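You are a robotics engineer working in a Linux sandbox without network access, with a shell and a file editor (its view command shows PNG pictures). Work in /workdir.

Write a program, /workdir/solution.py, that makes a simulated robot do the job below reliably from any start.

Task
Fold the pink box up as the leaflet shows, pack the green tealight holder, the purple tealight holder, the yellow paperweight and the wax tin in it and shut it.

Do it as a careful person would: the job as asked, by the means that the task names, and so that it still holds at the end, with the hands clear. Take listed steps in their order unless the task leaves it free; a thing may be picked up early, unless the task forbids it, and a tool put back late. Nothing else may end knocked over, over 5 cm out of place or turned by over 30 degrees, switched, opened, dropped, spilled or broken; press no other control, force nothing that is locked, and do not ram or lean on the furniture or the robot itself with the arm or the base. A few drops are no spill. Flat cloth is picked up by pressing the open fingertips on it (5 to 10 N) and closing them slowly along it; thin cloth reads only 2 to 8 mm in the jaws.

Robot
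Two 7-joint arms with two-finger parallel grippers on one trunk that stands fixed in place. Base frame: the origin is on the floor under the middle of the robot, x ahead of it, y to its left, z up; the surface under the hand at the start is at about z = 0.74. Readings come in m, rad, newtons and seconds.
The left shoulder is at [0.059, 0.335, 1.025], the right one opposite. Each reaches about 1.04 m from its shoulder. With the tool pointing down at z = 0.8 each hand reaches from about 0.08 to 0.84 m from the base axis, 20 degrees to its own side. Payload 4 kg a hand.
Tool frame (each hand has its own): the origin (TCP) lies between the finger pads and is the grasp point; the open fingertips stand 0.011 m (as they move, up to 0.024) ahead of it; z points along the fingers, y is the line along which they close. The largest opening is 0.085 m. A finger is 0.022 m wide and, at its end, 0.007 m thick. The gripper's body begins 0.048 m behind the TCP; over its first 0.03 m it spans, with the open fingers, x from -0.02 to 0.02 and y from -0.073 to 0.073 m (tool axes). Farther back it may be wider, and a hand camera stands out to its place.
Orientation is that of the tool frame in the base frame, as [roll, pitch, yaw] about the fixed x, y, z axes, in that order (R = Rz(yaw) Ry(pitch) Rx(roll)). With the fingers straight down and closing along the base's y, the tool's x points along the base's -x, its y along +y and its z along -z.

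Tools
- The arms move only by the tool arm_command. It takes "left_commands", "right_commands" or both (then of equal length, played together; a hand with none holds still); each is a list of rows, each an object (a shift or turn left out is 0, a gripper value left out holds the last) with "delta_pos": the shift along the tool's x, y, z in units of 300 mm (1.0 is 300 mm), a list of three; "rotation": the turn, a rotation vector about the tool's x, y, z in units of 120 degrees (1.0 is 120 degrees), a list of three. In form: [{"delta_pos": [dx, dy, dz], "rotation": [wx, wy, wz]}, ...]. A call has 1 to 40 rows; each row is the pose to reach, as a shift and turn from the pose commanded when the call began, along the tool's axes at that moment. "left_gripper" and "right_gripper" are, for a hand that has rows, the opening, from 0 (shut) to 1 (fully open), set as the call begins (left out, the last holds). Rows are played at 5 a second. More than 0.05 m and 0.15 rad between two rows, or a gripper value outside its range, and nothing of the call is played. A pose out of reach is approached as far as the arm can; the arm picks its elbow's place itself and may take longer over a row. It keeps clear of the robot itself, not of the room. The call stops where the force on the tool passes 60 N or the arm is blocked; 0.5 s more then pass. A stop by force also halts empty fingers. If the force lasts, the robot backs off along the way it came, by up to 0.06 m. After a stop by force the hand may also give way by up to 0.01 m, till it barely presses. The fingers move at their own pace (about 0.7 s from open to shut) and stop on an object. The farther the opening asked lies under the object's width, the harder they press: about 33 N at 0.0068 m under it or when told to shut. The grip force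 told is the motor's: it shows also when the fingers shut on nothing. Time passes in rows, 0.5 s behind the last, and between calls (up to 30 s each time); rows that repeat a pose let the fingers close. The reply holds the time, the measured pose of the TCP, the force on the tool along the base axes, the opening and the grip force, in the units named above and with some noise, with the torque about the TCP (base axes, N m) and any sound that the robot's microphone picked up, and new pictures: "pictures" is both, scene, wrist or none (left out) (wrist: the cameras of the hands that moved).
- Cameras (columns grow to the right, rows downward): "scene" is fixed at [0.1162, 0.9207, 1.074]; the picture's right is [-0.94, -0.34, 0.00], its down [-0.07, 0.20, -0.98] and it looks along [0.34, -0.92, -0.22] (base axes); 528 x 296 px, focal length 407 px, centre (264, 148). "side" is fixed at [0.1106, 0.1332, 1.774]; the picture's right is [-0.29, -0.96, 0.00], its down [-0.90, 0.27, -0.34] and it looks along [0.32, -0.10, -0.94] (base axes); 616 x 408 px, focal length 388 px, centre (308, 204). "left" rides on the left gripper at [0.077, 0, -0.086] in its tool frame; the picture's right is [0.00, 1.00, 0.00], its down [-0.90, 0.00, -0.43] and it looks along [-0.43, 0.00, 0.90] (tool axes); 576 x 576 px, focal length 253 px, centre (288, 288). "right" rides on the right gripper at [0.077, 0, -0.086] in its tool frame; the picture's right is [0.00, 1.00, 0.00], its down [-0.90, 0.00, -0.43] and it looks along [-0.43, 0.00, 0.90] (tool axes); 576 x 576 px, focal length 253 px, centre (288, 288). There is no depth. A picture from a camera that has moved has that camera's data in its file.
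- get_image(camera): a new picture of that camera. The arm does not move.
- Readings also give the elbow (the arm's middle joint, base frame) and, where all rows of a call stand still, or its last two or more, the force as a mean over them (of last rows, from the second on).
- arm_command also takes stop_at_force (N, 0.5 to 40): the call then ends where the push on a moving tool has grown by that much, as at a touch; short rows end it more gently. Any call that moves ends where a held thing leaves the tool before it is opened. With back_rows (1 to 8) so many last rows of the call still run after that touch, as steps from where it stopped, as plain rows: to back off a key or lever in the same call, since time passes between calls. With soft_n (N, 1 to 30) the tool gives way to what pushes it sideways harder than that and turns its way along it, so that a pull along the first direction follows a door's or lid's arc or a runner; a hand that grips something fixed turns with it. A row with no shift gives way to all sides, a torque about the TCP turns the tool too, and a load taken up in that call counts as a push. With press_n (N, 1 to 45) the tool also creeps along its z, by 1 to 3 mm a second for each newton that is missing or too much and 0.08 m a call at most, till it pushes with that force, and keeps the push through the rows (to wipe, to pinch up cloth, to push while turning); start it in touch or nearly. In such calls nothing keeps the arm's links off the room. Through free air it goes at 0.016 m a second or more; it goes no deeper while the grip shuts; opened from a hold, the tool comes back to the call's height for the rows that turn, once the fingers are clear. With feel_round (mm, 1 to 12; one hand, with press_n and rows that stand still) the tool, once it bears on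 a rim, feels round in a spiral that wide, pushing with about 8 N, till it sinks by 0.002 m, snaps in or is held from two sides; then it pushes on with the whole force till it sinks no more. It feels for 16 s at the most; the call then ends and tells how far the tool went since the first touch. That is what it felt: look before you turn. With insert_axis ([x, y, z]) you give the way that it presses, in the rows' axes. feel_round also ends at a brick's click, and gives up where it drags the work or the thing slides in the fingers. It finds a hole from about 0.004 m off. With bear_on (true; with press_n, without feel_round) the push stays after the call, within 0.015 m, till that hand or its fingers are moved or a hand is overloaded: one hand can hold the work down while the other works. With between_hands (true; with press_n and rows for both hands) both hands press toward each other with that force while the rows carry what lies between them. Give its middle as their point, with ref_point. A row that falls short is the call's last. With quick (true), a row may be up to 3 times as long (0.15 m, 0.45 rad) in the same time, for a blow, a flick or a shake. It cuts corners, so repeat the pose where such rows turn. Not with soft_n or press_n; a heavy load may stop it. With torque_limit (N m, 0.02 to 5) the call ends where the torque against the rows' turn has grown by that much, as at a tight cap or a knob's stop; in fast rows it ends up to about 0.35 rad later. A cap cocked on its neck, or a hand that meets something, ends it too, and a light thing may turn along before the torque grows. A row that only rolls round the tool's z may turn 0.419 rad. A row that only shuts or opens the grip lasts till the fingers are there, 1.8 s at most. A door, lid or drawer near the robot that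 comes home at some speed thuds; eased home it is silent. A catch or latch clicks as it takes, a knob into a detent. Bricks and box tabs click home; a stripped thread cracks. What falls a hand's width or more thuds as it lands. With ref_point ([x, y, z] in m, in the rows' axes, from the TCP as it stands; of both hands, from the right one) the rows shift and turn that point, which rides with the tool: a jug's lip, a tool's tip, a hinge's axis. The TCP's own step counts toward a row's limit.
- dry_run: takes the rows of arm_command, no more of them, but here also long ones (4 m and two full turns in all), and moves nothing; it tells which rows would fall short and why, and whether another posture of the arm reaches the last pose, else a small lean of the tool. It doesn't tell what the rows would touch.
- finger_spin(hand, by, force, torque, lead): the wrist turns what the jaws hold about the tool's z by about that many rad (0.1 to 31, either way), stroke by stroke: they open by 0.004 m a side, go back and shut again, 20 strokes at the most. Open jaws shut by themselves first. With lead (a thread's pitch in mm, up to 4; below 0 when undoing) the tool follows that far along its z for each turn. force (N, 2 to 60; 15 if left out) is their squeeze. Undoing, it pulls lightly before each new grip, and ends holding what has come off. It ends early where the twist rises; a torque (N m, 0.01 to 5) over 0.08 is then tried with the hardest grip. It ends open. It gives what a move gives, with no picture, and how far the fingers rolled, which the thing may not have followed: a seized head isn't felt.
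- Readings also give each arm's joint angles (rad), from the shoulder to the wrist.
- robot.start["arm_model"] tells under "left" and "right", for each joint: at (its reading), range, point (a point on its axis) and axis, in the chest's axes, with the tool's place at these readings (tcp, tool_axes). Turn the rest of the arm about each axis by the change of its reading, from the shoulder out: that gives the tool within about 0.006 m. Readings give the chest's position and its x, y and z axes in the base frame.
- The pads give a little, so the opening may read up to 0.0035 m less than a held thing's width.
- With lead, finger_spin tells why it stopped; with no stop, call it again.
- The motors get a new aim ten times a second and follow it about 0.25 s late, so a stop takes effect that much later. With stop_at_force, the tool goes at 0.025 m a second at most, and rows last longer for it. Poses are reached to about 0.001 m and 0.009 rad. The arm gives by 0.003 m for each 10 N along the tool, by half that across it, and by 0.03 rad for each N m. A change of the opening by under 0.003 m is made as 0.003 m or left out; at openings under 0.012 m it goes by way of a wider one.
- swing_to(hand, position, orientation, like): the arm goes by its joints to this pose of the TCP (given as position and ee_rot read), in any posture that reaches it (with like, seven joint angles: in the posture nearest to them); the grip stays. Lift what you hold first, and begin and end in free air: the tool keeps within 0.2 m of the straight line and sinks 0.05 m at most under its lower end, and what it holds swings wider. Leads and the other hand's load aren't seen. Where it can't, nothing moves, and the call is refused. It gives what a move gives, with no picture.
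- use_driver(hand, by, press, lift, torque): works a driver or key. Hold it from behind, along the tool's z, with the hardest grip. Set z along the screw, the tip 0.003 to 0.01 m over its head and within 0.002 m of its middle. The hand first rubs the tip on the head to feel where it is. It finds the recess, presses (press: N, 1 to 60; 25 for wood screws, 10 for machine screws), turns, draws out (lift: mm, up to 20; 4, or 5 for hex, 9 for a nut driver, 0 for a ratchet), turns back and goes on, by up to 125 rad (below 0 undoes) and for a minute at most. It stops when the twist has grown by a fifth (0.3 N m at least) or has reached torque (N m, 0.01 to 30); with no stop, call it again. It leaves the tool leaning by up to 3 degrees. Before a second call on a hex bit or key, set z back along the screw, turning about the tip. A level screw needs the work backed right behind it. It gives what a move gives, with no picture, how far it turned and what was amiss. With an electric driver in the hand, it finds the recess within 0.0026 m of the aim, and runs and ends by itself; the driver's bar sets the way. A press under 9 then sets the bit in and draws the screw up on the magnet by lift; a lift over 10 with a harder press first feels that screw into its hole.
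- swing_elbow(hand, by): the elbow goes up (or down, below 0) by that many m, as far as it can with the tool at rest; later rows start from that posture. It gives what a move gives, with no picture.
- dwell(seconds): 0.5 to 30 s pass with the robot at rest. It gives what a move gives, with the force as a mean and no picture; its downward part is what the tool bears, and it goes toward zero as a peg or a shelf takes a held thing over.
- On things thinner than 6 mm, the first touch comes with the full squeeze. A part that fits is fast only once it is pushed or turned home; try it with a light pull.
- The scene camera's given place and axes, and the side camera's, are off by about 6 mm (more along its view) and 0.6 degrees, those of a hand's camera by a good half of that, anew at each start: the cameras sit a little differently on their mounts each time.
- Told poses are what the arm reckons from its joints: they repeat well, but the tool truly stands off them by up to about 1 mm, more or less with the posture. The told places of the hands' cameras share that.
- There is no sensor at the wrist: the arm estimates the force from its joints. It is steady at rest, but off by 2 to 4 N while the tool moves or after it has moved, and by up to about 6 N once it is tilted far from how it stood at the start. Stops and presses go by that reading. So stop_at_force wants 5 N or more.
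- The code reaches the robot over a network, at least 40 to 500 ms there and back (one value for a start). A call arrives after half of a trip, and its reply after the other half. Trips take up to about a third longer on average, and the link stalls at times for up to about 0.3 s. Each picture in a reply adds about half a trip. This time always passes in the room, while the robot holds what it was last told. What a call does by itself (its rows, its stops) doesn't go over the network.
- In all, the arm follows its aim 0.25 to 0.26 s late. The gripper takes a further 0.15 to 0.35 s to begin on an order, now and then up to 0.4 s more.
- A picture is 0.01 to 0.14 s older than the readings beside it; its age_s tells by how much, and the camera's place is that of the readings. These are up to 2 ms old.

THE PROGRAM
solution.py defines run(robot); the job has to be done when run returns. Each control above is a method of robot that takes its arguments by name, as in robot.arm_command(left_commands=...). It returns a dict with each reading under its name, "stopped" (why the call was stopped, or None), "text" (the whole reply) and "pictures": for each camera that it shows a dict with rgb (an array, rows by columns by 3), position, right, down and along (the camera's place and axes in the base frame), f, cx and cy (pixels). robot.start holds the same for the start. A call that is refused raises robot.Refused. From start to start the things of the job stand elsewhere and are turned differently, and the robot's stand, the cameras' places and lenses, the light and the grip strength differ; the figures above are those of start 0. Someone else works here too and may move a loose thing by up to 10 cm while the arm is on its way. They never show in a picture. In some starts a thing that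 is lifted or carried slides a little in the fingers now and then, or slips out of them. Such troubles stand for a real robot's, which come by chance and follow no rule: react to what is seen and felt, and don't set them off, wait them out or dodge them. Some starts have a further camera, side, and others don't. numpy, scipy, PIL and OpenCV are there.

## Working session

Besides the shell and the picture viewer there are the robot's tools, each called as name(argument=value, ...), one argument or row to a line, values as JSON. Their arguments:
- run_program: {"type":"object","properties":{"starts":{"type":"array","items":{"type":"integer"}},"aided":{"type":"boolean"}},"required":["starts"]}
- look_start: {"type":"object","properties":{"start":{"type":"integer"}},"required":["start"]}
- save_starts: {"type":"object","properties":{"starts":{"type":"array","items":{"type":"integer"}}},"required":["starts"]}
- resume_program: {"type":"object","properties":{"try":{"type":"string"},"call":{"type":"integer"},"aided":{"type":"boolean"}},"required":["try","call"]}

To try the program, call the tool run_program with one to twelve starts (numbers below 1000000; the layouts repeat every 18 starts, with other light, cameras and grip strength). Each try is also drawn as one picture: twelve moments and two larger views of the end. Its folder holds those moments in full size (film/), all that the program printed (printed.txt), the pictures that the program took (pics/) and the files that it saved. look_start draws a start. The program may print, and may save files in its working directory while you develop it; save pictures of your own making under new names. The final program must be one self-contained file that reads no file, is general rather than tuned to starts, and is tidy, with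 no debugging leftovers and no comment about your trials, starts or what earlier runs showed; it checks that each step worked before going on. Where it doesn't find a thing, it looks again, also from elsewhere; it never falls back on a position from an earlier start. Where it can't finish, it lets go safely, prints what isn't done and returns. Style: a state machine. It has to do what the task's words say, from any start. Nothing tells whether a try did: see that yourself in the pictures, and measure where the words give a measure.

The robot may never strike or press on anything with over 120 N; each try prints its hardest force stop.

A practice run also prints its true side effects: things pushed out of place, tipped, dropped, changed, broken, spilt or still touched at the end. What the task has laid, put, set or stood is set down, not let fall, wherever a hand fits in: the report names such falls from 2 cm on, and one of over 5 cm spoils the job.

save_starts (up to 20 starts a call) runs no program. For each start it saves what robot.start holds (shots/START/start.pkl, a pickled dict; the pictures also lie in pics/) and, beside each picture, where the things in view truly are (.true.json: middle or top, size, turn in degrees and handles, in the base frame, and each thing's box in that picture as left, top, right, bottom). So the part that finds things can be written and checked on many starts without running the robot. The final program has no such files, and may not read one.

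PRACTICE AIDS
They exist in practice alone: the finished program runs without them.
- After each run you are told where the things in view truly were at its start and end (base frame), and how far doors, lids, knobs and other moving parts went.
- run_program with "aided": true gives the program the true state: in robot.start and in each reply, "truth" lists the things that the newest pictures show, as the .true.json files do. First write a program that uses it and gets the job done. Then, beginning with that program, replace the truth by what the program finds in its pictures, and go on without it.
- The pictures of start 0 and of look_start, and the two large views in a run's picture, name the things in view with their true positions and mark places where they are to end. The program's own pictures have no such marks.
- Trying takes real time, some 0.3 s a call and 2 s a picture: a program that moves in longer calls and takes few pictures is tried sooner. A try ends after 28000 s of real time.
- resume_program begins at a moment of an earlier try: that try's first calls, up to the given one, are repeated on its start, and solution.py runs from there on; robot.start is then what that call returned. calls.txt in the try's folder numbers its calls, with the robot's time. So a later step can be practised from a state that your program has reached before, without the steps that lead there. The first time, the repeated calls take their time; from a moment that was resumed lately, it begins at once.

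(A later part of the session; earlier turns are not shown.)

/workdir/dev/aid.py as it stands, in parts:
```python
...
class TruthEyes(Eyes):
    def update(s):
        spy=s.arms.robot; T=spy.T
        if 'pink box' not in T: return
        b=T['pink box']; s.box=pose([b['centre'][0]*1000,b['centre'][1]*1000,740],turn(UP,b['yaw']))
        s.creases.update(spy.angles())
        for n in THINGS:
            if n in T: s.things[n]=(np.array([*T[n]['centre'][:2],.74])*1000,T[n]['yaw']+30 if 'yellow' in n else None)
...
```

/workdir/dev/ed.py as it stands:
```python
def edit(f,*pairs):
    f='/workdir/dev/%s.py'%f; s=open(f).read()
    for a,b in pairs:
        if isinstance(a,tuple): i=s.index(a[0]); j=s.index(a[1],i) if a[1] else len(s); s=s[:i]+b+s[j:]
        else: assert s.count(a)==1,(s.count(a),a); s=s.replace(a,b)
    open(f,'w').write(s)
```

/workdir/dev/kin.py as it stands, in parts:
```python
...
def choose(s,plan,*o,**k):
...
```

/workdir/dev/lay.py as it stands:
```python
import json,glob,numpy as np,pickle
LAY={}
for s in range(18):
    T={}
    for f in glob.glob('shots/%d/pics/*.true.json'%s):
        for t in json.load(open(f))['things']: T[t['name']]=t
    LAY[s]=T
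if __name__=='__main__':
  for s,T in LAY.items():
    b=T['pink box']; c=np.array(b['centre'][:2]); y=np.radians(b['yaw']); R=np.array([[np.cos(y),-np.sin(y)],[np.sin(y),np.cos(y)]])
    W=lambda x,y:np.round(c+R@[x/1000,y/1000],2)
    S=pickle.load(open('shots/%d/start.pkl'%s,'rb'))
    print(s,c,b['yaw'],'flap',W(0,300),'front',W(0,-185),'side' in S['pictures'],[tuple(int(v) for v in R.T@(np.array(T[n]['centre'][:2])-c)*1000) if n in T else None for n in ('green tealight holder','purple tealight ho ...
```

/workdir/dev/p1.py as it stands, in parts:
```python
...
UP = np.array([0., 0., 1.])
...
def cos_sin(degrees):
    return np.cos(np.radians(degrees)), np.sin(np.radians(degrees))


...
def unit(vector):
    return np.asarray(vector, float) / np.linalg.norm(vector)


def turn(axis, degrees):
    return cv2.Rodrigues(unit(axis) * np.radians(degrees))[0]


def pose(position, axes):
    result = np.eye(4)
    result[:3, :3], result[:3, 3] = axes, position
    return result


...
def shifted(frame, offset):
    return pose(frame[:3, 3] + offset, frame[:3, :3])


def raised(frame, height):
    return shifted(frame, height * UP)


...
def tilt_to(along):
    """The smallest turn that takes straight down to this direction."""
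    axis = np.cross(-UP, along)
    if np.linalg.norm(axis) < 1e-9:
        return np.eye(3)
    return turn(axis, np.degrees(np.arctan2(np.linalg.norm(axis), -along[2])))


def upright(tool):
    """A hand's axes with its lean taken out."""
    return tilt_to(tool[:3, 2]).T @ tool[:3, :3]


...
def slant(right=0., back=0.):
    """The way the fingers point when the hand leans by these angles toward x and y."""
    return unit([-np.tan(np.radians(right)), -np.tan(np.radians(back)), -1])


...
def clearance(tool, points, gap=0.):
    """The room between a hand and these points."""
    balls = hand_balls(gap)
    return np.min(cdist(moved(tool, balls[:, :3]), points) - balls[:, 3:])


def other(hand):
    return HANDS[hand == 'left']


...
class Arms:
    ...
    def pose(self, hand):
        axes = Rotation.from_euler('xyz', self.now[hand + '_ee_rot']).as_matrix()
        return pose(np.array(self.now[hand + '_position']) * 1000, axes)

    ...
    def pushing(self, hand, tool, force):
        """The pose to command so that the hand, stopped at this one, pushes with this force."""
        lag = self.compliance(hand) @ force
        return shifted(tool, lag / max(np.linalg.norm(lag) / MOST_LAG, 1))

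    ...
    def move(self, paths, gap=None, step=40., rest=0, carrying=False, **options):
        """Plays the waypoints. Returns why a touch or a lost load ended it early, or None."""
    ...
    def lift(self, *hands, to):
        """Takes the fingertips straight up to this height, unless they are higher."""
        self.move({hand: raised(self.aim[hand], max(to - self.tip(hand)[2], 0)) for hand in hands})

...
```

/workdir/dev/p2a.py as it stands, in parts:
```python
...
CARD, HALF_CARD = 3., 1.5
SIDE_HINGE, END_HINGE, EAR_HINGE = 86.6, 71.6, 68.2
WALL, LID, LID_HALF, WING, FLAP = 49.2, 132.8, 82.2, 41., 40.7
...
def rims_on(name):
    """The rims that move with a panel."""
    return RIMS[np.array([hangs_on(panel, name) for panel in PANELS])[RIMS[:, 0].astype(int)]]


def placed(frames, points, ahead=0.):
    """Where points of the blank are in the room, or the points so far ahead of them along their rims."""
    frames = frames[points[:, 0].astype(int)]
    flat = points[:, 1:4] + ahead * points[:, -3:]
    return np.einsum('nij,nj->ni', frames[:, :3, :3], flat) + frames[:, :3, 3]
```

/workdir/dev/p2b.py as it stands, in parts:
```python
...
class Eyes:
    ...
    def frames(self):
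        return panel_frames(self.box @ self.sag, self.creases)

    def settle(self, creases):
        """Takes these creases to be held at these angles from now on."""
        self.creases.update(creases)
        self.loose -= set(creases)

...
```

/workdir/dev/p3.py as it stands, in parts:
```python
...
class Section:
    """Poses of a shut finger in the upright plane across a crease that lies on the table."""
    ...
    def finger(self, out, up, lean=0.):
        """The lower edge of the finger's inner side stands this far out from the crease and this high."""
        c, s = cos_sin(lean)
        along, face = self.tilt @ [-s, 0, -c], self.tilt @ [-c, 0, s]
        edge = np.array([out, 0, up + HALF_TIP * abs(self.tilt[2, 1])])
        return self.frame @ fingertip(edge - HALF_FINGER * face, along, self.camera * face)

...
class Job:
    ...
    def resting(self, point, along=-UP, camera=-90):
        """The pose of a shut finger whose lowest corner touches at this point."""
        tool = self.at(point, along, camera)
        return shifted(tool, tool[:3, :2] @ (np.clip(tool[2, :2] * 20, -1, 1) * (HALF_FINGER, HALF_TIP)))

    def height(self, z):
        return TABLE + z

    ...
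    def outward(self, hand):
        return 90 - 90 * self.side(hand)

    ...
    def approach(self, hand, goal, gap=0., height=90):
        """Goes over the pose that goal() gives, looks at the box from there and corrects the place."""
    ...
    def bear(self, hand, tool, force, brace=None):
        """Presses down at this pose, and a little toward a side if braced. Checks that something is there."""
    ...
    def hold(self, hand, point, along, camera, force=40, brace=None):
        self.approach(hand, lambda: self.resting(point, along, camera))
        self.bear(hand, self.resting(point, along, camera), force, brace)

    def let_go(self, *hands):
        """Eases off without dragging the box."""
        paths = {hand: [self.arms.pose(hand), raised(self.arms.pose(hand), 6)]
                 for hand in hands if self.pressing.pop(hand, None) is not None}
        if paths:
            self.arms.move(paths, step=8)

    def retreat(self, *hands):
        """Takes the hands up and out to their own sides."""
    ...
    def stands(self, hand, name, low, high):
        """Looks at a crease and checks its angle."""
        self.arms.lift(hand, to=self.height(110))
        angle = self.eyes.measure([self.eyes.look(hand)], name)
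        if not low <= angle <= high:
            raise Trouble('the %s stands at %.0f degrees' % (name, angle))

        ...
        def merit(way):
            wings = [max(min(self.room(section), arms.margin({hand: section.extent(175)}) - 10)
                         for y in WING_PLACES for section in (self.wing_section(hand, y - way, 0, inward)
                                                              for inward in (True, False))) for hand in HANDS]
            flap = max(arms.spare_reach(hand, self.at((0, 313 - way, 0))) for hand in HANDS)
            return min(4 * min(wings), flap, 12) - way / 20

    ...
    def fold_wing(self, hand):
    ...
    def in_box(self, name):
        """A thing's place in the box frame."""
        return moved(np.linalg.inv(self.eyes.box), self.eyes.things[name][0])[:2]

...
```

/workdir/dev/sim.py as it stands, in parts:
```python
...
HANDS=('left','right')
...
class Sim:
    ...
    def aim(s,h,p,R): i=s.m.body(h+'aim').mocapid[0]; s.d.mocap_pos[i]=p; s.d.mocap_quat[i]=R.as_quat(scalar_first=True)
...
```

View /workdir/runs/051_start5/film.png

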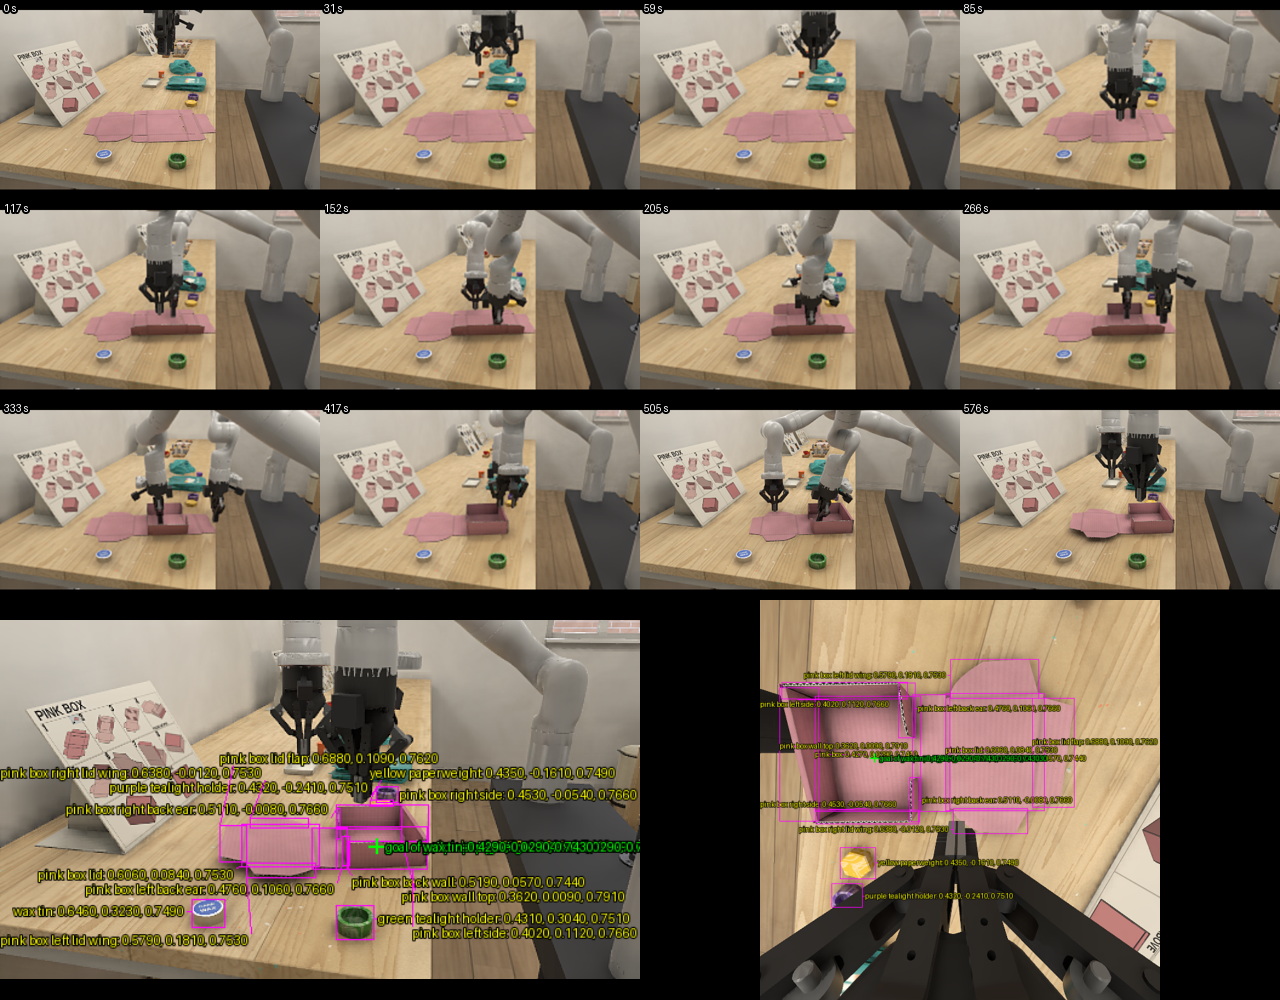

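View /tmp/leaf.png

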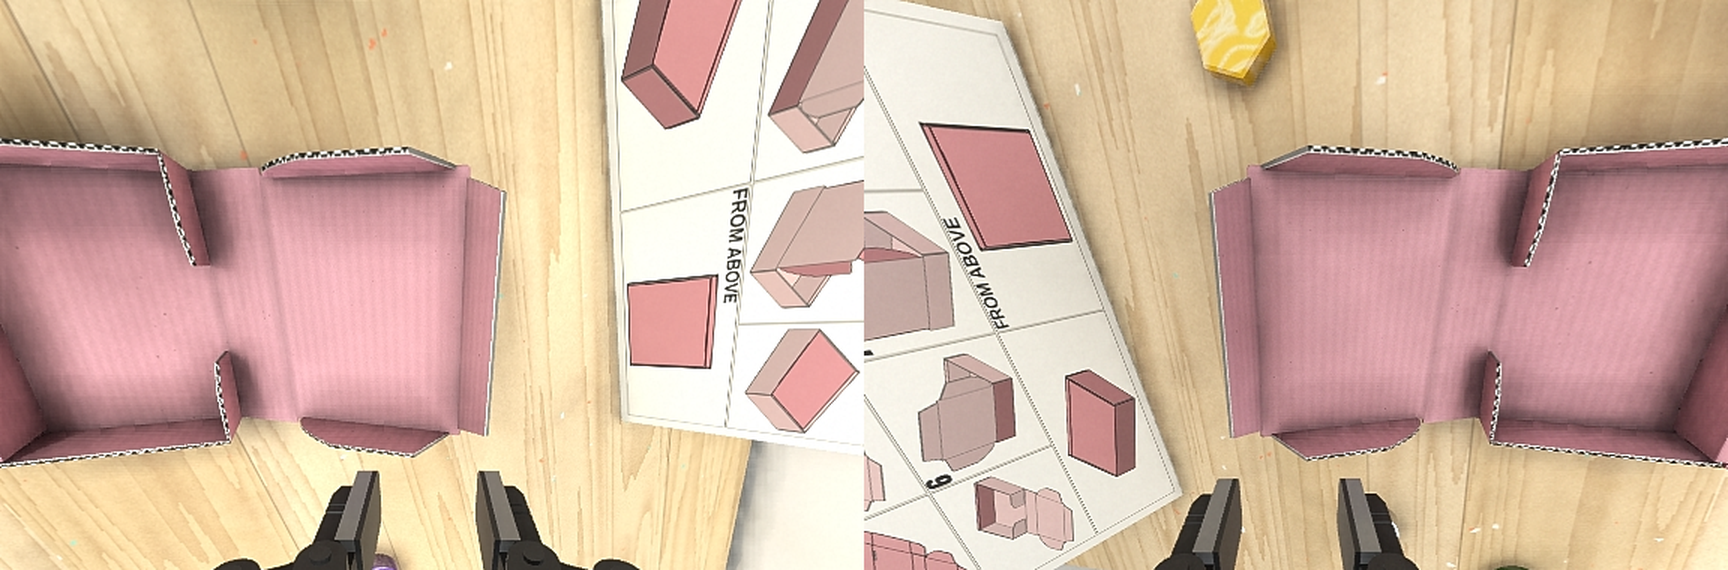

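```bash
cd /workdir; cat dev/loc.py; cat dev/aid.py; cat dev/rs.sh; cat dev/kin.py; wc dev/sim.py
```

```text
import sys,os,pickle,time; sys.path.insert(0,'dev')
import sim
from sim import *
from lay import LAY
SRC=''.join(open('dev/%s.py'%f).read() for f in ('p1','p2a','p2b','p3','p4','aid')).replace('def run(','def final_run('); open('dev/_all.py','w').write(SRC)
P={}; exec(compile(SRC,'dev/_all.py','exec'),P)
P['Arms'].compliance=lambda s,h: np.eye(3)*.53
def fk(M,q):
    R=np.eye(3);t=np.zeros(3);Pt=[];A=[]
    for p,a,d in zip(M['P'],M['A'],q-M['q0']):
        Pt.append(R@p+t);A.append(R@a);r=cv2.Rodrigues(a*d)[0];t=R@(p-r@p)+t;R=R@r
    return R@M['tcp']+t,R@np.array(M['tool_axes']).T,np.array(Pt),np.array(A)
class Loc(Sim):
    Refused=RuntimeError
    def __init__(s,start,stage=0,**kw):
        T=LAY[start]; S=pickle.load(open('shots/%d/start.pkl'%start,'rb')); s.S=S; s.names4=list(P['THINGS']); s.logname='dev/loc%d.log'%start; open(s.logname,'w')
        items=[(*T[n]['centre'][:2],T[n]['size'][0]/2,T[n]['size'][2],T[n]['yaw'] if 'yellow' in n else None) for n in s.names4]
        s.M={h:dict(S['arm_model'][h]) for h in HANDS}; s.Q={}; s.chest=np.array(S['chest position']); s.worst={}; s.clicked=stage>5
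        for h,M in s.M.items(): M['P']=np.array(M['point']); M['A']=np.array(M['axis']); M['A']/=np.linalg.norm(M['A'],axis=1)[:,None]; M['q0']=np.array(M['at']); s.Q[h]=M['q0'].copy()
        pk={};q0={}
        if stage>4: pk={n:(133 if 'side' in n else 162) for n,*_ in PAN[:6]}
        if stage>5: pk.update({'front wall':91,'wall top':98,'inner wall':108}); q0={n:90 for n in ('left side','right side','left front ear','right front ear','front wall','wall top','inner wall')}
        if stage>9: pk.update({'lid flap':110,'left lid wing':170,'right lid wing':170})
        if stage>10: pk.update({'back wall':78})
        Sim.__init__(s,items=[(x+3,y,*r) for x,y,*r in items],peaks=pk,q0=q0,**{**dict(My=1.05,mu_t=.5,mu_cc=.7,mu_p=.7,mu_f=.6),**kw})
        d,m=s.d,s.m; b=T['pink box']; y=np.radians(b['yaw']); d.qpos[:7]=[*b['centre'][:2],.7415,np.cos(y/2),0,0,np.sin(y/2)]
        if stage>5 and abs(b['yaw'])<104 or stage>5 and b['yaw']<0: d.qpos[:2]-=min(.1,max(0,b['centre'][0]-.39))*np.array([-np.sin(y),np.cos(y)])
        if stage>14: items=[(*(d.qpos[:2]+np.array([[np.cos(y),-np.sin(y)],[np.sin(y),np.cos(y)]])@P['THINGS'][n].slot/1000),0,i[3]+.006) for n,i in zip(s.names4,items)]
        for k in range(4): a=m.jnt_qposadr[m.body('it%d'%k).jntadr[0]]; d.qpos[a:a+7]=[*items[k][:2],.7402+items[k][3]/2,1,0,0,0]
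        for h in HANDS:
            a=m.joint(h).qposadr[0]; R=Rot.from_euler('xyz',S[h+'_ee_rot']); p=np.array(S[h+'_position']); d.qpos[a:a+7]=[*p,*R.as_quat(scalar_first=True)]; s.cmd[h]=(p,R); s.aim(h,p,R)
        d.qvel[:]=0; s.steps(100); s.start={**s.reply(),'arm_model':S['arm_model'],'chest position':S['chest position'],'chest axes':S['chest axes']}; s.worst={}
    def ik(s,h,p,R):
        M=s.M[h]; q=s.Q[h]; lo,hi=np.array(M['range']).T
        for _ in range(8):
            t,Rr,Pt,A=fk(M,q); e=np.r_[p-s.chest-t,.2*cv2.Rodrigues(R@Rr.T)[0].ravel()]
            if np.linalg.norm(e)<3e-4: break
            J=np.vstack([np.cross(A,t-Pt).T,.2*A.T]); q=np.clip(q+J.T@np.linalg.solve(J@J.T+1e-4*np.eye(6),e),lo,hi)
        s.Q[h]=q; s.bad('ik',-np.linalg.norm(e)*1000); s.bad('q7',175-abs(np.degrees(q[6]))); s.bad('q6',np.degrees(q[5]))
    def bad(s,k,v):
        if v<s.worst.get(k,(1e9,))[0]: s.worst[k]=(round(float(v)),round(s.d.time))
    def report(s):
        w,s.worst=s.worst,{}; f,s.maxf=s.maxf,0
        return ' '.join('%s=%d@%d'%(k,*v) for k,v in w.items() if v[0]<{'ik':-1,'q7':15,'gap':12,'q6':5}[k])+(' F%.0f'%f if f>45 else '')
    def arm_command(s,**kw):
        T={}
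        for h in HANDS:
            p,R=s.cmd[h]; T[h]=[(p+R.apply(np.array(r['delta_pos'])*.3),(R*Rot.from_rotvec(np.array(r['rotation'])*np.radians(120))).as_matrix()) for r in kw.get(h+'_commands',[])]
            last=(p,R.as_matrix())
            for t in T[h]:
                assert np.linalg.norm(t[0]-last[0])<.05 and Rot.from_matrix(t[1]@last[1].T).magnitude()<.15; last=t; s.ik(h,*t)
            T[h]=T[h] or [last]*40
        for a,b in zip(T['left'],T['right']):
            B=P['hand_balls'](); s.bad('gap',(P['cdist'](P['moved'](P['pose'](a[0]*1000,a[1]),B[:,:3]),P['moved'](P['pose'](b[0]*1000,b[1]),B[:,:3]))-B[:,3:]-B[:,3]).min())
        return Sim.arm_command(s,**kw)
    def swing_to(s,hand,position,orientation,like):
        p=np.array(position); R=Rot.from_euler('xyz',orientation); M=s.M[hand]; best=None; w=dict(s.worst)
        for q7 in (0,):
            d=p-s.chest-M['P'][1]; s.Q[hand]=np.array(like)
            for _ in range(8): s.ik(hand,p,R.as_matrix())
            t,Rr,_,_=fk(M,s.Q[hand]); c=np.linalg.norm(t+s.chest-p)*100+np.abs(Rr-R.as_matrix()).sum()*10+np.linalg.norm(s.Q[hand]-like)
            if best is None or c<best[0]: best=(c,s.Q[hand].copy())
        s.Q[hand]=best[1]; s.worst=w; a,A=s.cmd[hand]; dR=(A.inv()*R).as_rotvec()
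        for t in np.linspace(0,1,100): s.cmd[hand]=(a*(1-t)+p*t,A*Rot.from_rotvec(dR*t)); s.aim(hand,*s.cmd[hand]); s.steps(10)
        s.steps(200); return s.reply()
    def reply(s,stop=None):
        r=Sim.reply(s,stop); d=s.d
        if s.locked() and not s.clicked: s.clicked=True; d.eq_active[-3:]=True; r['text']+='\nheard: click, click'
        for h in HANDS: r[h+'_joint angles']=s.Q[h].tolist(); r[h+'_elbow']=fk(s.M[h],s.Q[h])[2][3]+s.chest
        for k,n in enumerate(s.names4):
            b=d.body('it%d'%k); M=b.xmat.reshape(3,3); r['truth'].append({'name':n,'centre':np.round(b.xpos,4).tolist(),'yaw':LAY[s.st][n]['yaw']+np.degrees(np.arctan2(M[1,0],M[0,0])),'tilt':round(float(np.degrees(np.arccos(min(1,M[2,2])))))})
        return r
if __name__=='__main__':
    first,last=int(sys.argv[1]),int(sys.argv[2])
    for st in map(int,sys.argv[3:]):
        print('=== start',st); Loc.st=st; s=Loc(st,first); t=time.time(); job=P['dev_run'](s,first,last,truth=True,tries=int(os.environ.get('TRIES',1))); print('%.0f s'%(time.time()-t),flush=True)
        pickle.dump((s.film,job.eyes.box),open('dev/film%d.pkl'%st,'wb'))


# ======== development only
import json, time
np.set_printoptions(suppress=True)
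SHORT={'left side':'Ls','right side':'Rs','left front ear':'LF','right front ear':'RF','left back ear':'LB','right back ear':'RB','front wall':'fw','wall top':'top','inner wall':'in','back wall':'bw','lid':'lid','flap':'flap','left wing':'Lw','right wing':'Rw'}
class Spy:
    def __init__(s,robot,model=None):
        s.r=robot; s.Refused=getattr(robot,'Refused',RuntimeError); s.start=dict(robot.start); s.T={}; s.n=0; s.job=None; s.seen={}
        if 'left_position' not in s.start: s.start={**robot.dwell(seconds=.5),**s.start}
        if 'arm_model' not in s.start: s.start['arm_model']=model
        s.note(s.start)
    def note(s,rep):
        t=rep.get('truth',[]); t=t['things'] if isinstance(t,dict) else t
        s.T.update({x['name']:x for x in t}); s.seen={x['name']:x for x in t}
    def angles(s): return {n[9:].replace('lid ',''):t['now'] for n,t in s.T.items() if 'now' in t}
    def state(s):
        A=s.angles(); b=s.T.get('pink box',{})
        return ' '.join('%s=%.0f'%(v,A[k]) for k,v in SHORT.items() if abs(A.get(k,0))>.9)+' %s %s %s'%(b.get('centre'),b.get('yaw'),b.get('tilt'))
    def get_image(s,camera):
        rep=s.r.get_image(camera=camera); s.n+=1; s.note(rep)
        s.log('#%d pic %s %s'%(s.n,camera,s.state()))
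        if rep['pictures']:
            with open('looks.jsonl','a') as f: f.write(json.dumps({'n':s.n,'cam':camera,'truth':s.T,'tools':{h:s.job.arms.pose(h).tolist() for h in HANDS},'gaps':{h:s.job.arms.gap(h) for h in HANDS},'box':s.job.eyes.box.tolist(),'creases':s.job.eyes.creases})+'\n')
        return rep
    def log(s,t):
        with open(vars(s.r).get('logname','log.txt'),'a') as f: f.write(t+'\n')
    def swing_to(s,**k):
        try: rep=s.r.swing_to(**k)
        except s.Refused as e: s.log('   ! swing refused %s'%e); print('  swing refused',s.n); raise
        s.n+=1; s.note(rep); h=k['hand']; s.log('#%d t=%.0f swing_to %s q%s\n      %s'%(s.n,rep['t'],h,np.round(np.degrees(rep[h+'_joint angles'])).astype(int),s.state())); return rep
    def dwell(s,**k): s.n+=1; return s.r.dwell(**k)
    def arm_command(s,**k):
        import inspect
        rep=s.r.arm_command(**k); s.n+=1; s.note(rep); B=np.linalg.inv(s.job.eyes.box)
        who='<'.join('%s:%d'%(f.function,f.lineno) for f in inspect.stack(0)[2:5])
        out='#%d t=%.0f %s'%(s.n,rep['t'],who)
        for h in HANDS:
            if h+'_commands' in k:
                T=pose(np.array(rep[h+'_position'])*1000,Rotation.from_euler('xyz',rep[h+'_ee_rot']).as_matrix()); g=rep[h+'_opening']*1000
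                out+=' | %s%d %s F%s g%.1f q%s'%(h[0],len(k[h+'_commands']),np.round(moved(B@T,[0,0,tip_ahead(g)]),1),np.round(B[:3,:3]@rep[h+'_force']).astype(int),g,np.round(np.degrees(rep[h+'_joint angles'])).astype(int))
        s.log(out+'\n      '+s.state())
        for l in rep['text'].split('\n'):
            if l and not l.startswith(('t:','left_','right_','chest','left joints','right joints')):
                s.log('   ! '+l)
                if not re.search('held thing|stops so far|heard: (click|nothing)|joints allow',l): print('  !#%d'%s.n,who[:30],l[:130])
        return rep
class TruthEyes(Eyes):
    def update(s):
        spy=s.arms.robot; T=spy.T
        if 'pink box' not in T: return
        b=T['pink box']; s.box=pose([b['centre'][0]*1000,b['centre'][1]*1000,740],turn(UP,b['yaw']))
        s.creases.update(spy.angles())
        for n in THINGS:
            if n in T: s.things[n]=(np.array([*T[n]['centre'][:2],.74])*1000,T[n]['yaw']+30 if 'yellow' in n else None)
    def look(s,hand): s.arms.robot.get_image(camera=hand)
    def match(s,views): s.update()
    calibrate=search=match
    def measure(s,views,name,most=0): s.update(); return s.creases[name]+(s.creases['wall top'] if name=='inner wall' else 0)
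    def find(s,views,name,most=0): s.update(); return True
    def clutter(s,p): return 0
    def free_ahead(s,v): return 110
def watch(spy,job):
    """logs what the vision makes of each picture against the truth"""
    E=job.eyes
    def wrapf(name):
        f=getattr(E,name)
        def g(views,*a,**k):
            t=time.process_time()
            try: r=f(views,*a,**k); return r
            except Trouble as e: r='FAIL'; raise
            finally:
                b=spy.T.get('pink box'); out=''
                if name=='find':
                    if r and a[0] in spy.T: out='%s %s'%(a[0][:3],np.round(E.things[a[0]][0][:2]-np.array(spy.T[a[0]]['centre'][:2])*1000,1))
                    elif len(a)<2 or a[1]>2: out='%s NOT FOUND'%a[0][:3]
                elif b:
                    A=spy.angles(); out='%s %s %.1f sup%s %s'%(r if r is not None else '',np.round((E.box[:2,3]-np.array(b['centre'][:2])*1000)@E.box[:2,:2],1),wrap(bearing(E.box[:,0])-b['yaw']),tuple(map(int,E.support(views,2))),' '.join('%s%+.0f'%(SHORT[n],E.creases[n]-A.get(n,0)) for n in SHORT if abs(E.creases[n]-A.get(n,0))>4))
                    if name=='calibrate': out+=' '+str({h:np.round(m,2).tolist() for h,m in E.mounts.items()})
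                if out: spy.log('   V %s %s'%(name,out))
        setattr(E,name,g)
    fa=E.free_ahead
    def g(v): r=fa(v); spy.log('   V free %s'%r); return r
    E.free_ahead=g
    for n in ('match','measure','find','calibrate'): wrapf(n)
def restore(spy,job,first,mounts):
    E=job.eyes; job.arms.clicks=int(first>5); E.mounts={h:np.array(m) for h,m in (mounts or E.mounts).items()}
    E.overviews=[E.look(h) for h in HANDS]; E.__class__,c=TruthEyes,E.__class__; E.update(); E.__class__=c
    E.loose={n for n,a in E.creases.items() if a>5}
    if first>5: E.settle(LOCKED)
    job.retreat(*HANDS)
def dev_run(robot,first=0,last=99,model=None,truth=False,tries=3,mounts=None,before=None):
    global Eyes,Job,STATES,TRIES
    if truth: Eyes=TruthEyes
    spy=Spy(robot,model); job=Job(spy); spy.job=job; local='logname' in vars(robot)
    if not truth: watch(spy,job)
    if first: restore(spy,job,first,mounts)
    if before: before(job)
    def logged(k,action):
        def g(*a):
            try: action(*a)
            except (Trouble,spy.Refused) as t:
                spy.log('   == %s TROUBLE %s'%(k,t)); print(k,'#%d'%spy.n,'TROUBLE',spy.state(),robot.report() if local else ''); raise
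            spy.log('   == %s done'%k)
            if local: print(k,'#%d t=%.0f'%(spy.n,job.arms.now['t']),spy.state() if k in (4,5,10,15) else '',robot.report())
            else: print('%s#%d'%(k,spy.n),end=' ')
        return g
    keep=Job,STATES,TRIES
    job.take_stock=logged('stock',job.take_stock)
    STATES=[(t,logged(k,a) if first<=k<=last else lambda j:None,b) for k,(t,a,b) in enumerate(STATES)]; Job=lambda r:job; TRIES=tries
    try: final_run(spy)
    finally: Job,STATES,TRIES=keep
    print(spy.state(),[(n[:3],np.round(moved(np.linalg.inv(job.eyes.box),np.array(spy.T[n]['centre'])*1000)).tolist(),spy.T[n]['tilt']) for n in THINGS if n in spy.T])
    return job
#!/bin/bash
# rs.sh run first last [extra args]: build a resume solution
m=$(grep -h -o "{'left'.*}" /workdir/runs/$1/log.txt | head -1); s=${1##*start}
/workdir/dev/mk.sh "dev_run(robot,$2,$3,MODEL,mounts=$m$4)" $((s%18))
"""kinematics only: reach, joint limits and arm-arm distances over the layouts"""
import sys,os,pickle,time,re; sys.path.insert(0,'dev')
import numpy as np,cv2
from scipy.spatial.transform import Rotation as Rot
from scipy.spatial.distance import cdist
from lay import LAY
SRC=''.join(open('dev/%s.py'%f).read() for f in ('p1','p2a','p2b','p3','p4')).replace('raise Trouble(','soft(')
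SRC=SRC.replace("section.frame = shifted(section.frame, section.frame[:3, :3] @ [edge, 0, floor])","pass")
SRC=SRC.replace('        return 25 - np.linalg.norm(np.minimum','        self.parts=np.round(margins).astype(int).tolist()\n        return 25 - np.linalg.norm(np.minimum')
SRC=SRC.replace('if floor < -2.8:','if floor < -9:')
P={}; exec(compile(SRC,'all','exec'),P); HANDS=P['HANDS']
def soft(t):
    if re.search('does not get|reach|stopped|where the finger',t): K.bad(t,-1)
P['soft']=soft
P['Arms'].compliance=lambda s,h: np.eye(3)*.05
P['Arms'].push=lambda s,h: np.ones(3)*9
_ch=P['Arms'].choose
def choose(s,plan,*o,**k):
    c=_ch(s,plan,*o,**k); m=s.margin(*plan(*c))
    if m<float(os.environ.get('M',-99)): K.worst['choice%s%s'%(c,list(s.elbows.values()))]=(round(m)-1000,' '.join('%d.%s=%d'%(i//9,('reach roll plo phi '*2+'apart').upper().split()[i%9] if i%9<4 else ('reach roll plo phi '*2+'apart').split()[i%9],v) for i,v in enumerate(s.parts) if v<20))
    if 0:
        keep=s.elbows
        for h in HANDS:
            c2=_ch(s,plan,[h],*o[1:],**k); m2=s.margin(*plan(*c2)); print(K.st,c2,s.elbows,round(m2),s.parts)
        s.elbows=keep
    return c
P['Arms'].choose=choose
def fk(M,q):
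    R=np.eye(3);t=np.zeros(3);Pt=[];A=[]
    for p,a,d in zip(M['P'],M['A'],q-M['q0']):
        Pt.append(R@p+t);A.append(R@a);r=cv2.Rodrigues(a*d)[0];t=R@(p-r@p)+t;R=R@r
    return R@M['tcp']+t,R@np.array(M['tool_axes']).T,np.array(Pt),np.array(A)
def swivel(h,Pt):
    a=Pt[5]-Pt[1]; a/=np.linalg.norm(a); up=np.array([0,0,1])-a*a[2]; up/=np.linalg.norm(up); side=np.cross(up,a)
    e=Pt[3]-Pt[1]; return np.degrees(np.arctan2(e@side,e@up))*(1 if h=='left' else -1)
class Kin:
    Refused=RuntimeError
    def __init__(s,st):
        s.st=st; S=s.S=pickle.load(open('shots/%d/start.pkl'%(st%18),'rb')); s.chest=np.array(S['chest position']); s.M={h:dict(S['arm_model'][h]) for h in HANDS}; s.Q={}; s.cmd={}; s.gap={}; s.worst={}; s.t=0; s.F={}
        for h,M in s.M.items():
            M['P']=np.array(M['point']); M['A']=np.array(M['axis']); M['A']/=np.linalg.norm(M['A'],axis=1)[:,None]; M['q0']=np.array(M['at']); s.Q[h]=M['q0'].copy(); s.gap[h]=.085
            s.F[h]=fk(M,s.Q[h]); s.cmd[h]=(s.F[h][0]+s.chest,Rot.from_matrix(s.F[h][1]))
        s.start={**S,**s.reply()}
    def bad(s,k,v):
        if v<s.worst.get(k,(1e9,))[0]:
            f=sys._getframe(1); names=[]
            while f:
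                if f.f_code.co_filename=='all' and f.f_code.co_name not in('move','<lambda>'): names.append(f.f_code.co_name)
                f=f.f_back
            s.worst[k]=(round(float(v)),'<'.join(names[:2]))
    def ik(s,h,p,R,note=True,like=None):
        M=s.M[h]; q=s.Q[h]; lo,hi=np.array(M['range']).T
        for i in range(10 if like is None else 60):
            t,Rr,Pt,A=s.F[h]=fk(M,q); e=np.r_[p-s.chest-t,.2*cv2.Rodrigues(R@Rr.T)[0].ravel()]
            if np.linalg.norm(e)<3e-4 and like is None: break
            J=np.vstack([np.cross(A,t-Pt).T,.2*A.T]); Ji=J.T@np.linalg.inv(J@J.T+1e-4*np.eye(6)); d=Ji@e
            if like is not None and i<45: n=(like-q)*.4; d=d+n-Ji@(J@n)
            q=np.clip(q+d*min(1,.5/(abs(d).max()+1e-9)),lo,hi)
        s.Q[h]=q
        if note:
            D=np.degrees(q); s.bad('ik',-np.linalg.norm(e)*1000); s.bad('q7',175-abs(D[6])); s.bad('q6',D[5]); s.bad('q6hi',117-D[5]); s.bad('q4',D[3]); s.bad('q4hi',145-D[3]); s.bad('q5',175-abs(D[4]))
            w=swivel(h,Pt); s.bad('sw',w); s.bad('swhi',-w)
        return np.linalg.norm(e)
    def links(s,h):
        t,R,Pt,_=s.F[h]; L=lambda a,b:np.linspace(a,b,12)
        return np.vstack([L(Pt[1],Pt[3]),L(Pt[3],Pt[5])])*1000,L(Pt[5],t-.12*R[:,2])*1000,P['pose'](t*1000,R)
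    def apart(s):
        (a,b,T),(c,d,U)=s.links('left'),s.links('right'); s.bad('arms',min(cdist(a,c).min(),cdist(a,d).min(),cdist(b,c).min()))
        if np.linalg.norm(T[:3,3]-U[:3,3])<400: A,B=(P['hand_balls'](s.gap[h]*1000) for h in HANDS); s.bad('gap',(cdist(P['moved'](T,A[:,:3]),P['moved'](U,B[:,:3]))-A[:,3:]-B[:,3]).min())
    def report(s):
        w,s.worst=s.worst,{}; lim={'ik':-1,'q7':10,'gap':12,'q6':10,'q6hi':4,'q4':12,'q4hi':4,'q5':30,'arms':145,'sw':float(os.environ.get('SW',-90)),'swhi':-float(os.environ.get('SWHI',90))}
        return ' '.join('%s=%d(%s)'%(k,v[0]+1000*k.startswith('choice'),v[1]) for k,v in w.items() if v[0]<lim.get(k,0))
    def arm_command(s,**kw):
        T={}; text=''
        for h in HANDS:
            p,R=s.cmd[h]; T[h]=[(p+R.apply(np.array(r['delta_pos'])*.3),(R*Rot.from_rotvec(np.array(r['rotation'])*np.radians(120)))) for r in kw.get(h+'_commands',[])]
            if h+'_gripper' in kw: s.gap[h]=max(kw[h+'_gripper']*.0853,0)
        for i in range(max(map(len,T.values()))):
            for h in HANDS:
                if T[h]: s.cmd[h]=T[h][i]; s.ik(h,T[h][i][0],T[h][i][1].as_matrix())
            s.apart(); s.t+=.2
        s.t+=.9
        return s.reply()
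    def swing_to(s,hand,position,orientation,like):
        p=np.array(position); R=Rot.from_euler('xyz',orientation); M=s.M[hand]; best=None; like=np.array(like); q0=s.Q[hand]
        for q7 in (0,):
            d=p-s.chest-M['P'][1]; s.Q[hand]=like.copy()
            c=s.ik(hand,p,R.as_matrix(),False,like)*1000+np.linalg.norm(s.Q[hand]-like)
            if best is None or c<best[0]: best=(c,s.Q[hand].copy())
        for k in np.linspace(0,1,12): s.F[hand]=fk(M,q0+(best[1]-q0)*k); s.apart()
        s.Q[hand]=best[1]; s.ik(hand,p,R.as_matrix()); s.cmd[hand]=(p,R); s.t+=4; return s.reply()
    def reply(s):
        r={'t':s.t,'text':'heard: click','stopped':None}
        for h in HANDS:
            p,R=s.cmd[h]; r.update({h+'_position':p,h+'_ee_rot':R.as_euler('xyz'),h+'_force':np.zeros(3),h+'_opening':s.gap[h],h+'_joint angles':s.Q[h],h+'_elbow':s.F[h][2][3]+s.chest})
        return r
class KinEyes(P['Eyes']):
    def look(s,h): pass
    def match(s,v): pass
    calibrate=search=match
    def track(s,h): pass
    def scan(s,v,c): pass
    def find(s,v,n,m=0): return True
    def clutter(s,p): return 0
    def free_ahead(s,v): return {12:68,15:108,17:98,1:62,16:92,14:120,4:175,6:80,2:100,5:94,3:134}.get(K.st%18,150)
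    def measure(s,v,n,most=0): s.creases[n]={'side':70,'ear':88,'wing':90,'flap':55,'back wall':30,'inner wall':28,'lid':92}[n if n in('back wall','inner wall') else n.split()[-1]]; return s.creases[n]
P['Eyes']=KinEyes
_pg=P['Job'].plan_grasp
def pg(s,n,g):
    r=_pg(s,n,g)
    if os.environ.get('G'): print(K.st,n[:3],s.in_box(n).round(),r,s.arms.homes)
    return r
P['Job'].plan_grasp=pg
def go(st,first=0,last=99):
    global K
    K=Kin(st); job=P['Job'](K); T=LAY[st%18]; b=T['pink box']; E=job.eyes
    box=P['pose']([b['centre'][0]*1000,b['centre'][1]*1000,740],P['turn'](P['UP'],b['yaw'])); D=np.eye(4)
    if st>=18: r=np.random.default_rng(st); D=box@P['pose']([*r.uniform(-20,20,2),0],P['turn'](P['UP'],r.uniform(-7,7)))@np.linalg.inv(box)
    E.box=D@box
    for n in P['THINGS']: E.things[n]=(P['moved'](D,np.array([*T[n]['centre'][:2],.74])*1000),T[n]['yaw']+30 if 'yellow' in n else None)
    out=[]
    for k,(title,action,_) in enumerate(P['STATES']):
        if k>last: break
        b=E.box; action(job); r=K.report()
        if k==6: out.append('drag %.0f'%np.linalg.norm((E.box-b)[:3,3]))
        if title.startswith('pack'): n=title[9:]; E.things[n]=(P['moved'](E.box,[*P['THINGS'][n].slot,0]),None)
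        if r and k>=first: out.append('%d:%s'%(k,r))
    return '%d t=%d | '%(st,K.t)+'\n      '.join(out)
if __name__=='__main__':
    from multiprocessing import Pool
    from functools import partial
    with Pool(2) as p:
        for r in p.imap(partial(go,first=int(sys.argv[1]),last=int(sys.argv[2])),list(map(int,sys.argv[3:])) or range(18)): print(r,flush=True)
  136   911 14046 dev/sim.py
```

```bash
cd /workdir
cat dev/ed.py; cat > /tmp/e.py <<'EOF'
import sys; sys.path.insert(0,'dev')
from ed import edit
edit('p2a',
("(-86.6, -71.6)], (0, 0), (1, 0)),", "(-86.6, -71.6)], (0, 71.6), (-1, 0)),"),
("'back wall': ('floor', [", "'back wall': (None, ["),
("# name: parent, outline in the flat blank, a point on the crease, the crease's direction\n",
 "# name: parent, outline in the flat blank, a point on the crease, the crease's direction.\n# The floor and the back wall share a crease that stays on the table: their angles are counted from the table.\n"),
("LID_SHARE = LID / (WALL + LID)\n", "FRONT = END_HINGE + HALF_CARD\n"),
)
edit('p1',
("        self.clicks = 0\n\n    def pose", "        self.obstacles = np.array([-UP])\n        self.clicks = 0\n\n    def pose"),
("2 * min(pitches) - 15, 240 - 2 * max(pitches)]", "2 * min(pitches) - 15, 240 - 2 * max(pitches),\n                            2 * min(clearance(tool, self.obstacles) for tool in tools) - 5]"),
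("""        return [pose(place, tilt_to(unit(start + (goal[:3, 2] - start) * share)) @ turn(UP, swing * share)
                     @ upright(self.aim[hand])) for place, share in places]
""", """        return [self.over(pose(place, tilt_to(unit(start + (goal[:3, 2] - start) * share)) @ turn(UP, swing * share)
                               @ upright(self.aim[hand]))) for place, share in places]

    def over(self, tool):
        \"\"\"The pose, raised as far as it takes to keep clear of the obstacles.\"\"\"
        while clearance(tool, self.obstacles) < 25:
            tool = raised(tool, 5)
        return tool
"""),
)
edit('p2b',
("    def thing_points(self, *but):", '''    def tray_points(self):
        """Points along the rims of the tray while it is tipped up."""
        return placed(self.frames(), rims_on('floor')[::4]) if self.creases['floor'] > 10 else np.array([-UP])

    def thing_points(self, *but):'''),
)
edit('p3',
("def lid_point(wall", '''def tray_point(tilt, y, z):
    """Distance from the back crease and height of a point of the tray, with the tray tipped up this far."""
    c, s = cos_sin(tilt)
    return (END_HINGE - y) * c - (z - HALF_CARD) * s, HALF_CARD + (END_HINGE - y) * s + (z - HALF_CARD) * c


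def lid_point(wall'''),
("        self.let_go(*hands)\n        self.arms.lift(*hands, to=self.height(100))", "        self.arms.obstacles = self.eyes.tray_points()\n        self.let_go(*hands)\n        self.arms.lift(*hands, to=self.height(100))"),
("                for name in self.bent:\n", "                for name in ['floor', 'back wall'] * ('floor' in eyes.loose) + self.bent:\n"),
("        arms = self.arms\n\n        def merit(way):", "        arms = self.arms\n        self.set_down()\n\n        def merit(way):"),
("    def wing_section(self, hand", '''    def fold_back(self):
        """One hand holds the lid on the table while the other tips the tray up till it stands on the back wall."""
        arms, eyes, self.bent = self.arms, self.eyes, []
        start = eyes.creases['floor'] + eyes.creases['back wall']

        def section(hand, tilt):
            return Section(eyes.box, (self.side(hand) * 20, END_HINGE), -90, 0, False, -self.side(hand) * tilt)

        def pusher(hand, tilt, angle, off=0.):
            return section(hand, tilt).finger(*tray_point(angle, -FRONT - off, 41))

        def stance(hand, lean, camera):
            side = -self.side(hand)
            return (side * 25, 180, CARD), slant(side * lean, 5), 90 + side * camera

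        def plan(tilt, lean, camera, hand):
            yield {hand: [pusher(hand, tilt, angle) for angle in (0, 30, 60, 90)],
                   other(hand): [self.resting(*stance(hand, lean, camera))]}

        tilt, lean, camera, hand = arms.choose(plan, (10, 20), (18, 26), (-90, -45, 0), HANDS)
        eyes.loose.add('floor')
        self.hold(other(hand), *stance(hand, lean, camera), brace=-90, height=90 + 2 * eyes.creases['back wall'])
        eyes.creases['floor'] = start
        eyes.settle({'back wall': 0})
        if start < 38:
            self.approach(hand, lambda: pusher(hand, tilt, start, 15), height=90 + 2 * start)
            arms.move({hand: [pusher(hand, tilt, start, 15), pusher(hand, tilt, start, 5)]})
            for angles, forces in ((np.arange(start, 91, 2), (11, 11)), (np.arange(88, 47, -4), (8, -4))):
                arms.move({hand: [arms.pushing(hand, pusher(hand, tilt, angle),
                                               force * eyes.box[:3, :3] @ (0, *cos_sin(-angle)))
                                  for angle, force in zip(angles, np.linspace(*forces, len(angles)))]}, step=7, rest=1)
            arms.move({hand: pusher(hand, tilt, 48, 40)})
            self.stands(hand, 'floor', 38, 58)
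        self.retreat(*HANDS)

    def wing_section(self, hand'''),
("    def hold(self, hand, point, along, camera, force=40, brace=None):\n        self.approach(hand, lambda: self.resting(point, along, camera))",
 "    def hold(self, hand, point, along, camera, force=40, brace=None, height=90):\n        self.approach(hand, lambda: self.resting(point, along, camera), height=height)"),
(("    def on_front(self, hand, x, lean, camera):", "    def in_box(self, name):"), '''    def set_down(self):
        """One hand holds the lid while the other presses the tipped tray down; then the lid is let rise slowly."""
        arms, eyes, self.bent = self.arms, self.eyes, []
        start = eyes.creases['floor']
        if start > 3:
            def presser(hand, lean, angle, above=0.):
                out, up = tray_point(angle, -35, WALL + CARD + above)
                return self.resting((self.side(hand) * SIDE_HINGE, END_HINGE - out, up), slant(0, lean),
                                    self.outward(hand))

            def stance(hand, lean, camera):
                side = -self.side(hand)
                return (0, 125, CARD), slant(side * lean, 0), 90 + side * camera

            def plan(lean, holder_lean, camera, hand):
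                yield {hand: [presser(hand, lean, angle) for angle in (start, 0)],
                       other(hand): [self.resting(*stance(hand, holder_lean, camera))]}

            obstacles, arms.obstacles = arms.obstacles, np.array([-UP])
            lean, holder_lean, camera, hand = arms.choose(plan, (0, -10), (10, 16), (-90, -60), HANDS)
            arms.obstacles, holder = obstacles, other(hand)
            self.hold(holder, *stance(hand, holder_lean, camera), 22)
            self.approach(hand, lambda: presser(hand, lean, start, 25), height=150)
            arms.move({hand: [presser(hand, lean, start, 25)] + [presser(hand, lean, angle, angle / 6)
                                                               for angle in np.linspace(start, 2, 18)]}, step=10)
            self.bear(hand, presser(hand, lean, 0), 15)
            self.let_go(holder)
            arms.move({holder: raised(arms.aim[holder], 65)}, step=5)
            eyes.creases.update({'floor': 0, 'back wall': start})
            self.let_go(hand)
            self.stands(holder, 'back wall', 15, 58)
            eyes.loose.add('lid')
            arms.lift(*HANDS, to=self.height(190))
        eyes.settle({'floor': 0})
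        self.retreat(*HANDS)

    def on_front(self, hand, x, lean, camera):
        """The place, the direction and the camera's side of a finger that holds the box by its front wall."""
        side = self.side(hand)
        return (side * x, -68, WALL + CARD), slant(side * lean[0], lean[1]), 90 + side * camera

'''),
)
edit('p4',
(("    ('fold one wing'", "    *[('pack the '"), """    ('fold the back wall', Job.fold_back, 0),
    ('fold one wing', lambda job: job.fold_wing('left'), 2),
    ('fold the other wing', lambda job: job.fold_wing('right'), 3),
    ('fold the flap', Job.fold_flap, 4),
    ('set the box down on its floor', Job.set_down, 0),
"""))
edit('aid',
("        s.creases.update(spy.angles())\n", "        s.creases.update(spy.angles()); t=b.get('tilt',0); t=t if t>2 else 0\n        s.creases['floor']=t; s.creases['back wall']-=t; s.box=shifted(s.box,-s.box[:3,1]*71.6*(1-np.cos(np.radians(t))))\n"),
("A=spy.angles(); out='%s %s %.1f sup%s %s'%(r if r is not None else '',np.round((E.box[:2,3]-np.array(b['centre'][:2])*1000)@E.box[:2,:2],1)",
 "A=spy.angles(); A['floor']=b['tilt']; A['back wall']=A.get('back wall',0)-b['tilt']; out='%s %s %.1f sup%s %s'%(r if r is not None else '',np.round((E.box[:2,3]-np.array(b['centre'][:2])*1000)@E.box[:2,:2]+[0,71.6*(1-np.cos(np.radians(b['tilt'])))],1)"),
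("SHORT={'left side'", "SHORT={'floor':'fl','left side'"),
("k in (4,5,10,15)", "k in (4,5,7,8,9,10,11,16)"),
)
EOF
python3 /tmp/e.py; sed -i 's/if stage>9: pk.update/if stage>10: pk.update/; s/if stage>10: pk.update({.back wall.:78})/if stage>11: pk.update({"back wall":88})/; s/if stage>14: items/if stage>15: items/' dev/loc.py; grep -n "stage>" dev/loc.py | cut -c1-120; grep -n "def set_down" -B3 dev/p3.py; grep -n "def in_box" -B8 dev/p3.py; grep -n tilt dev/sim.py | cut -c1-250
```

```text
def edit(f,*pairs):
    f='/workdir/dev/%s.py'%f; s=open(f).read()
    for a,b in pairs:
        if isinstance(a,tuple): i=s.index(a[0]); j=s.index(a[1],i) if a[1] else len(s); s=s[:i]+b+s[j:]
        else: assert s.count(a)==1,(s.count(a),a); s=s.replace(a,b)
    open(f,'w').write(s)
18:        s.M={h:dict(S['arm_model'][h]) for h in HANDS}; s.Q={}; s.chest=np.array(S['chest position']); s.worst={}; s.
21:        if stage>4: pk={n:(133 if 'side' in n else 162) for n,*_ in PAN[:6]}
22:        if stage>5: pk.update({'front wall':91,'wall top':98,'inner wall':108}); q0={n:90 for n in ('left side','righ
23:        if stage>10: pk.update({'lid flap':110,'left lid wing':170,'right lid wing':170})
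24:        if stage>11: pk.update({"back wall":88})
27:        if stage>5 and abs(b['yaw'])<104 or stage>5 and b['yaw']<0: d.qpos[:2]-=min(.1,max(0,b['centre'][0]-.39))*np.
28:        if stage>15: items=[(*(d.qpos[:2]+np.array([[np.cos(y),-np.sin(y)],[np.sin(y),np.cos(y)]])@P['THINGS'][n].slo
548-        self.stands(hand, 'flap', 42, 70)
549-        self.retreat(*HANDS)
550-
551:    def set_down(self):
584-        eyes.settle({'floor': 0})
585-        self.retreat(*HANDS)
586-
587-    def on_front(self, hand, x, lean, camera):
588-        """The place, the direction and the camera's side of a finger that holds the box by its front wall."""
589-        side = self.side(hand)
590-        return (side * x, -68, WALL + CARD), slant(side * lean[0], lean[1]), 90 + side * camera
591-
592:    def in_box(self, name):
91:        r['truth']=[{'name':'pink box '+n,'now':a} for n,a in s.ang().items()]+[{'name':'pink box','centre':np.round(b.xpos+[s.off[0]/1000,s.off[1]/1000,0],4).tolist(),'yaw':round(float(np.degrees(np.arctan2(M[1,0],M[0,0])))+s.off[2],1),'tilt':rou
```

```bash
cd /workdir; OMP_NUM_THREADS=1 timeout 560 python3 dev/loc.py 7 11 5 2>&1 | tail -20; nproc
```

```text
=== start 5
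7 #25 t=41 Ls=89 Rs=89 LF=90 RF=90 LB=88 RB=88 fw=89 top=89 in=90 bw=41 [0.4285, 0.0338, 0.7881] -75.0 41 
8 #53 t=85 Ls=89 Rs=89 LF=90 RF=90 LB=88 RB=87 fw=89 top=89 in=90 bw=41 Lw=91 [0.4267, 0.0347, 0.7881] -73.8 41 
9 #81 t=129 Ls=89 Rs=90 LF=90 RF=90 LB=87 RB=88 fw=89 top=89 in=90 bw=41 Lw=91 Rw=91 [0.4265, 0.0299, 0.7881] -73.1 41 
10 #106 t=171 Ls=90 Rs=89 LF=90 RF=90 LB=88 RB=88 fw=89 top=89 in=90 bw=41 flap=56 Lw=91 Rw=91 [0.4287, 0.0275, 0.7881] -71.9 41 
11 #129 t=202 Ls=90 Rs=89 LF=90 RF=90 LB=87 RB=87 fw=89 top=89 in=90 bw=36 flap=56 Lw=91 Rw=91 [0.4119, 0.0243, 0.7415] -73.0 0 
The box is folded, packed and shut.
Ls=90 Rs=89 LF=90 RF=90 LB=87 RB=87 fw=89 top=89 in=90 bw=36 flap=56 Lw=91 Rw=91 [0.4119, 0.0243, 0.7415] -73.0 0 [('gre', [-262.0, 100.0, 11.0], 0), ('pur', [260.0, -58.0, 11.0], 0), ('yel', [184.0, -32.0, 9.0], 0), ('wax', [-217.0, 311.0, 9.0], 0)]
48 s
2
```

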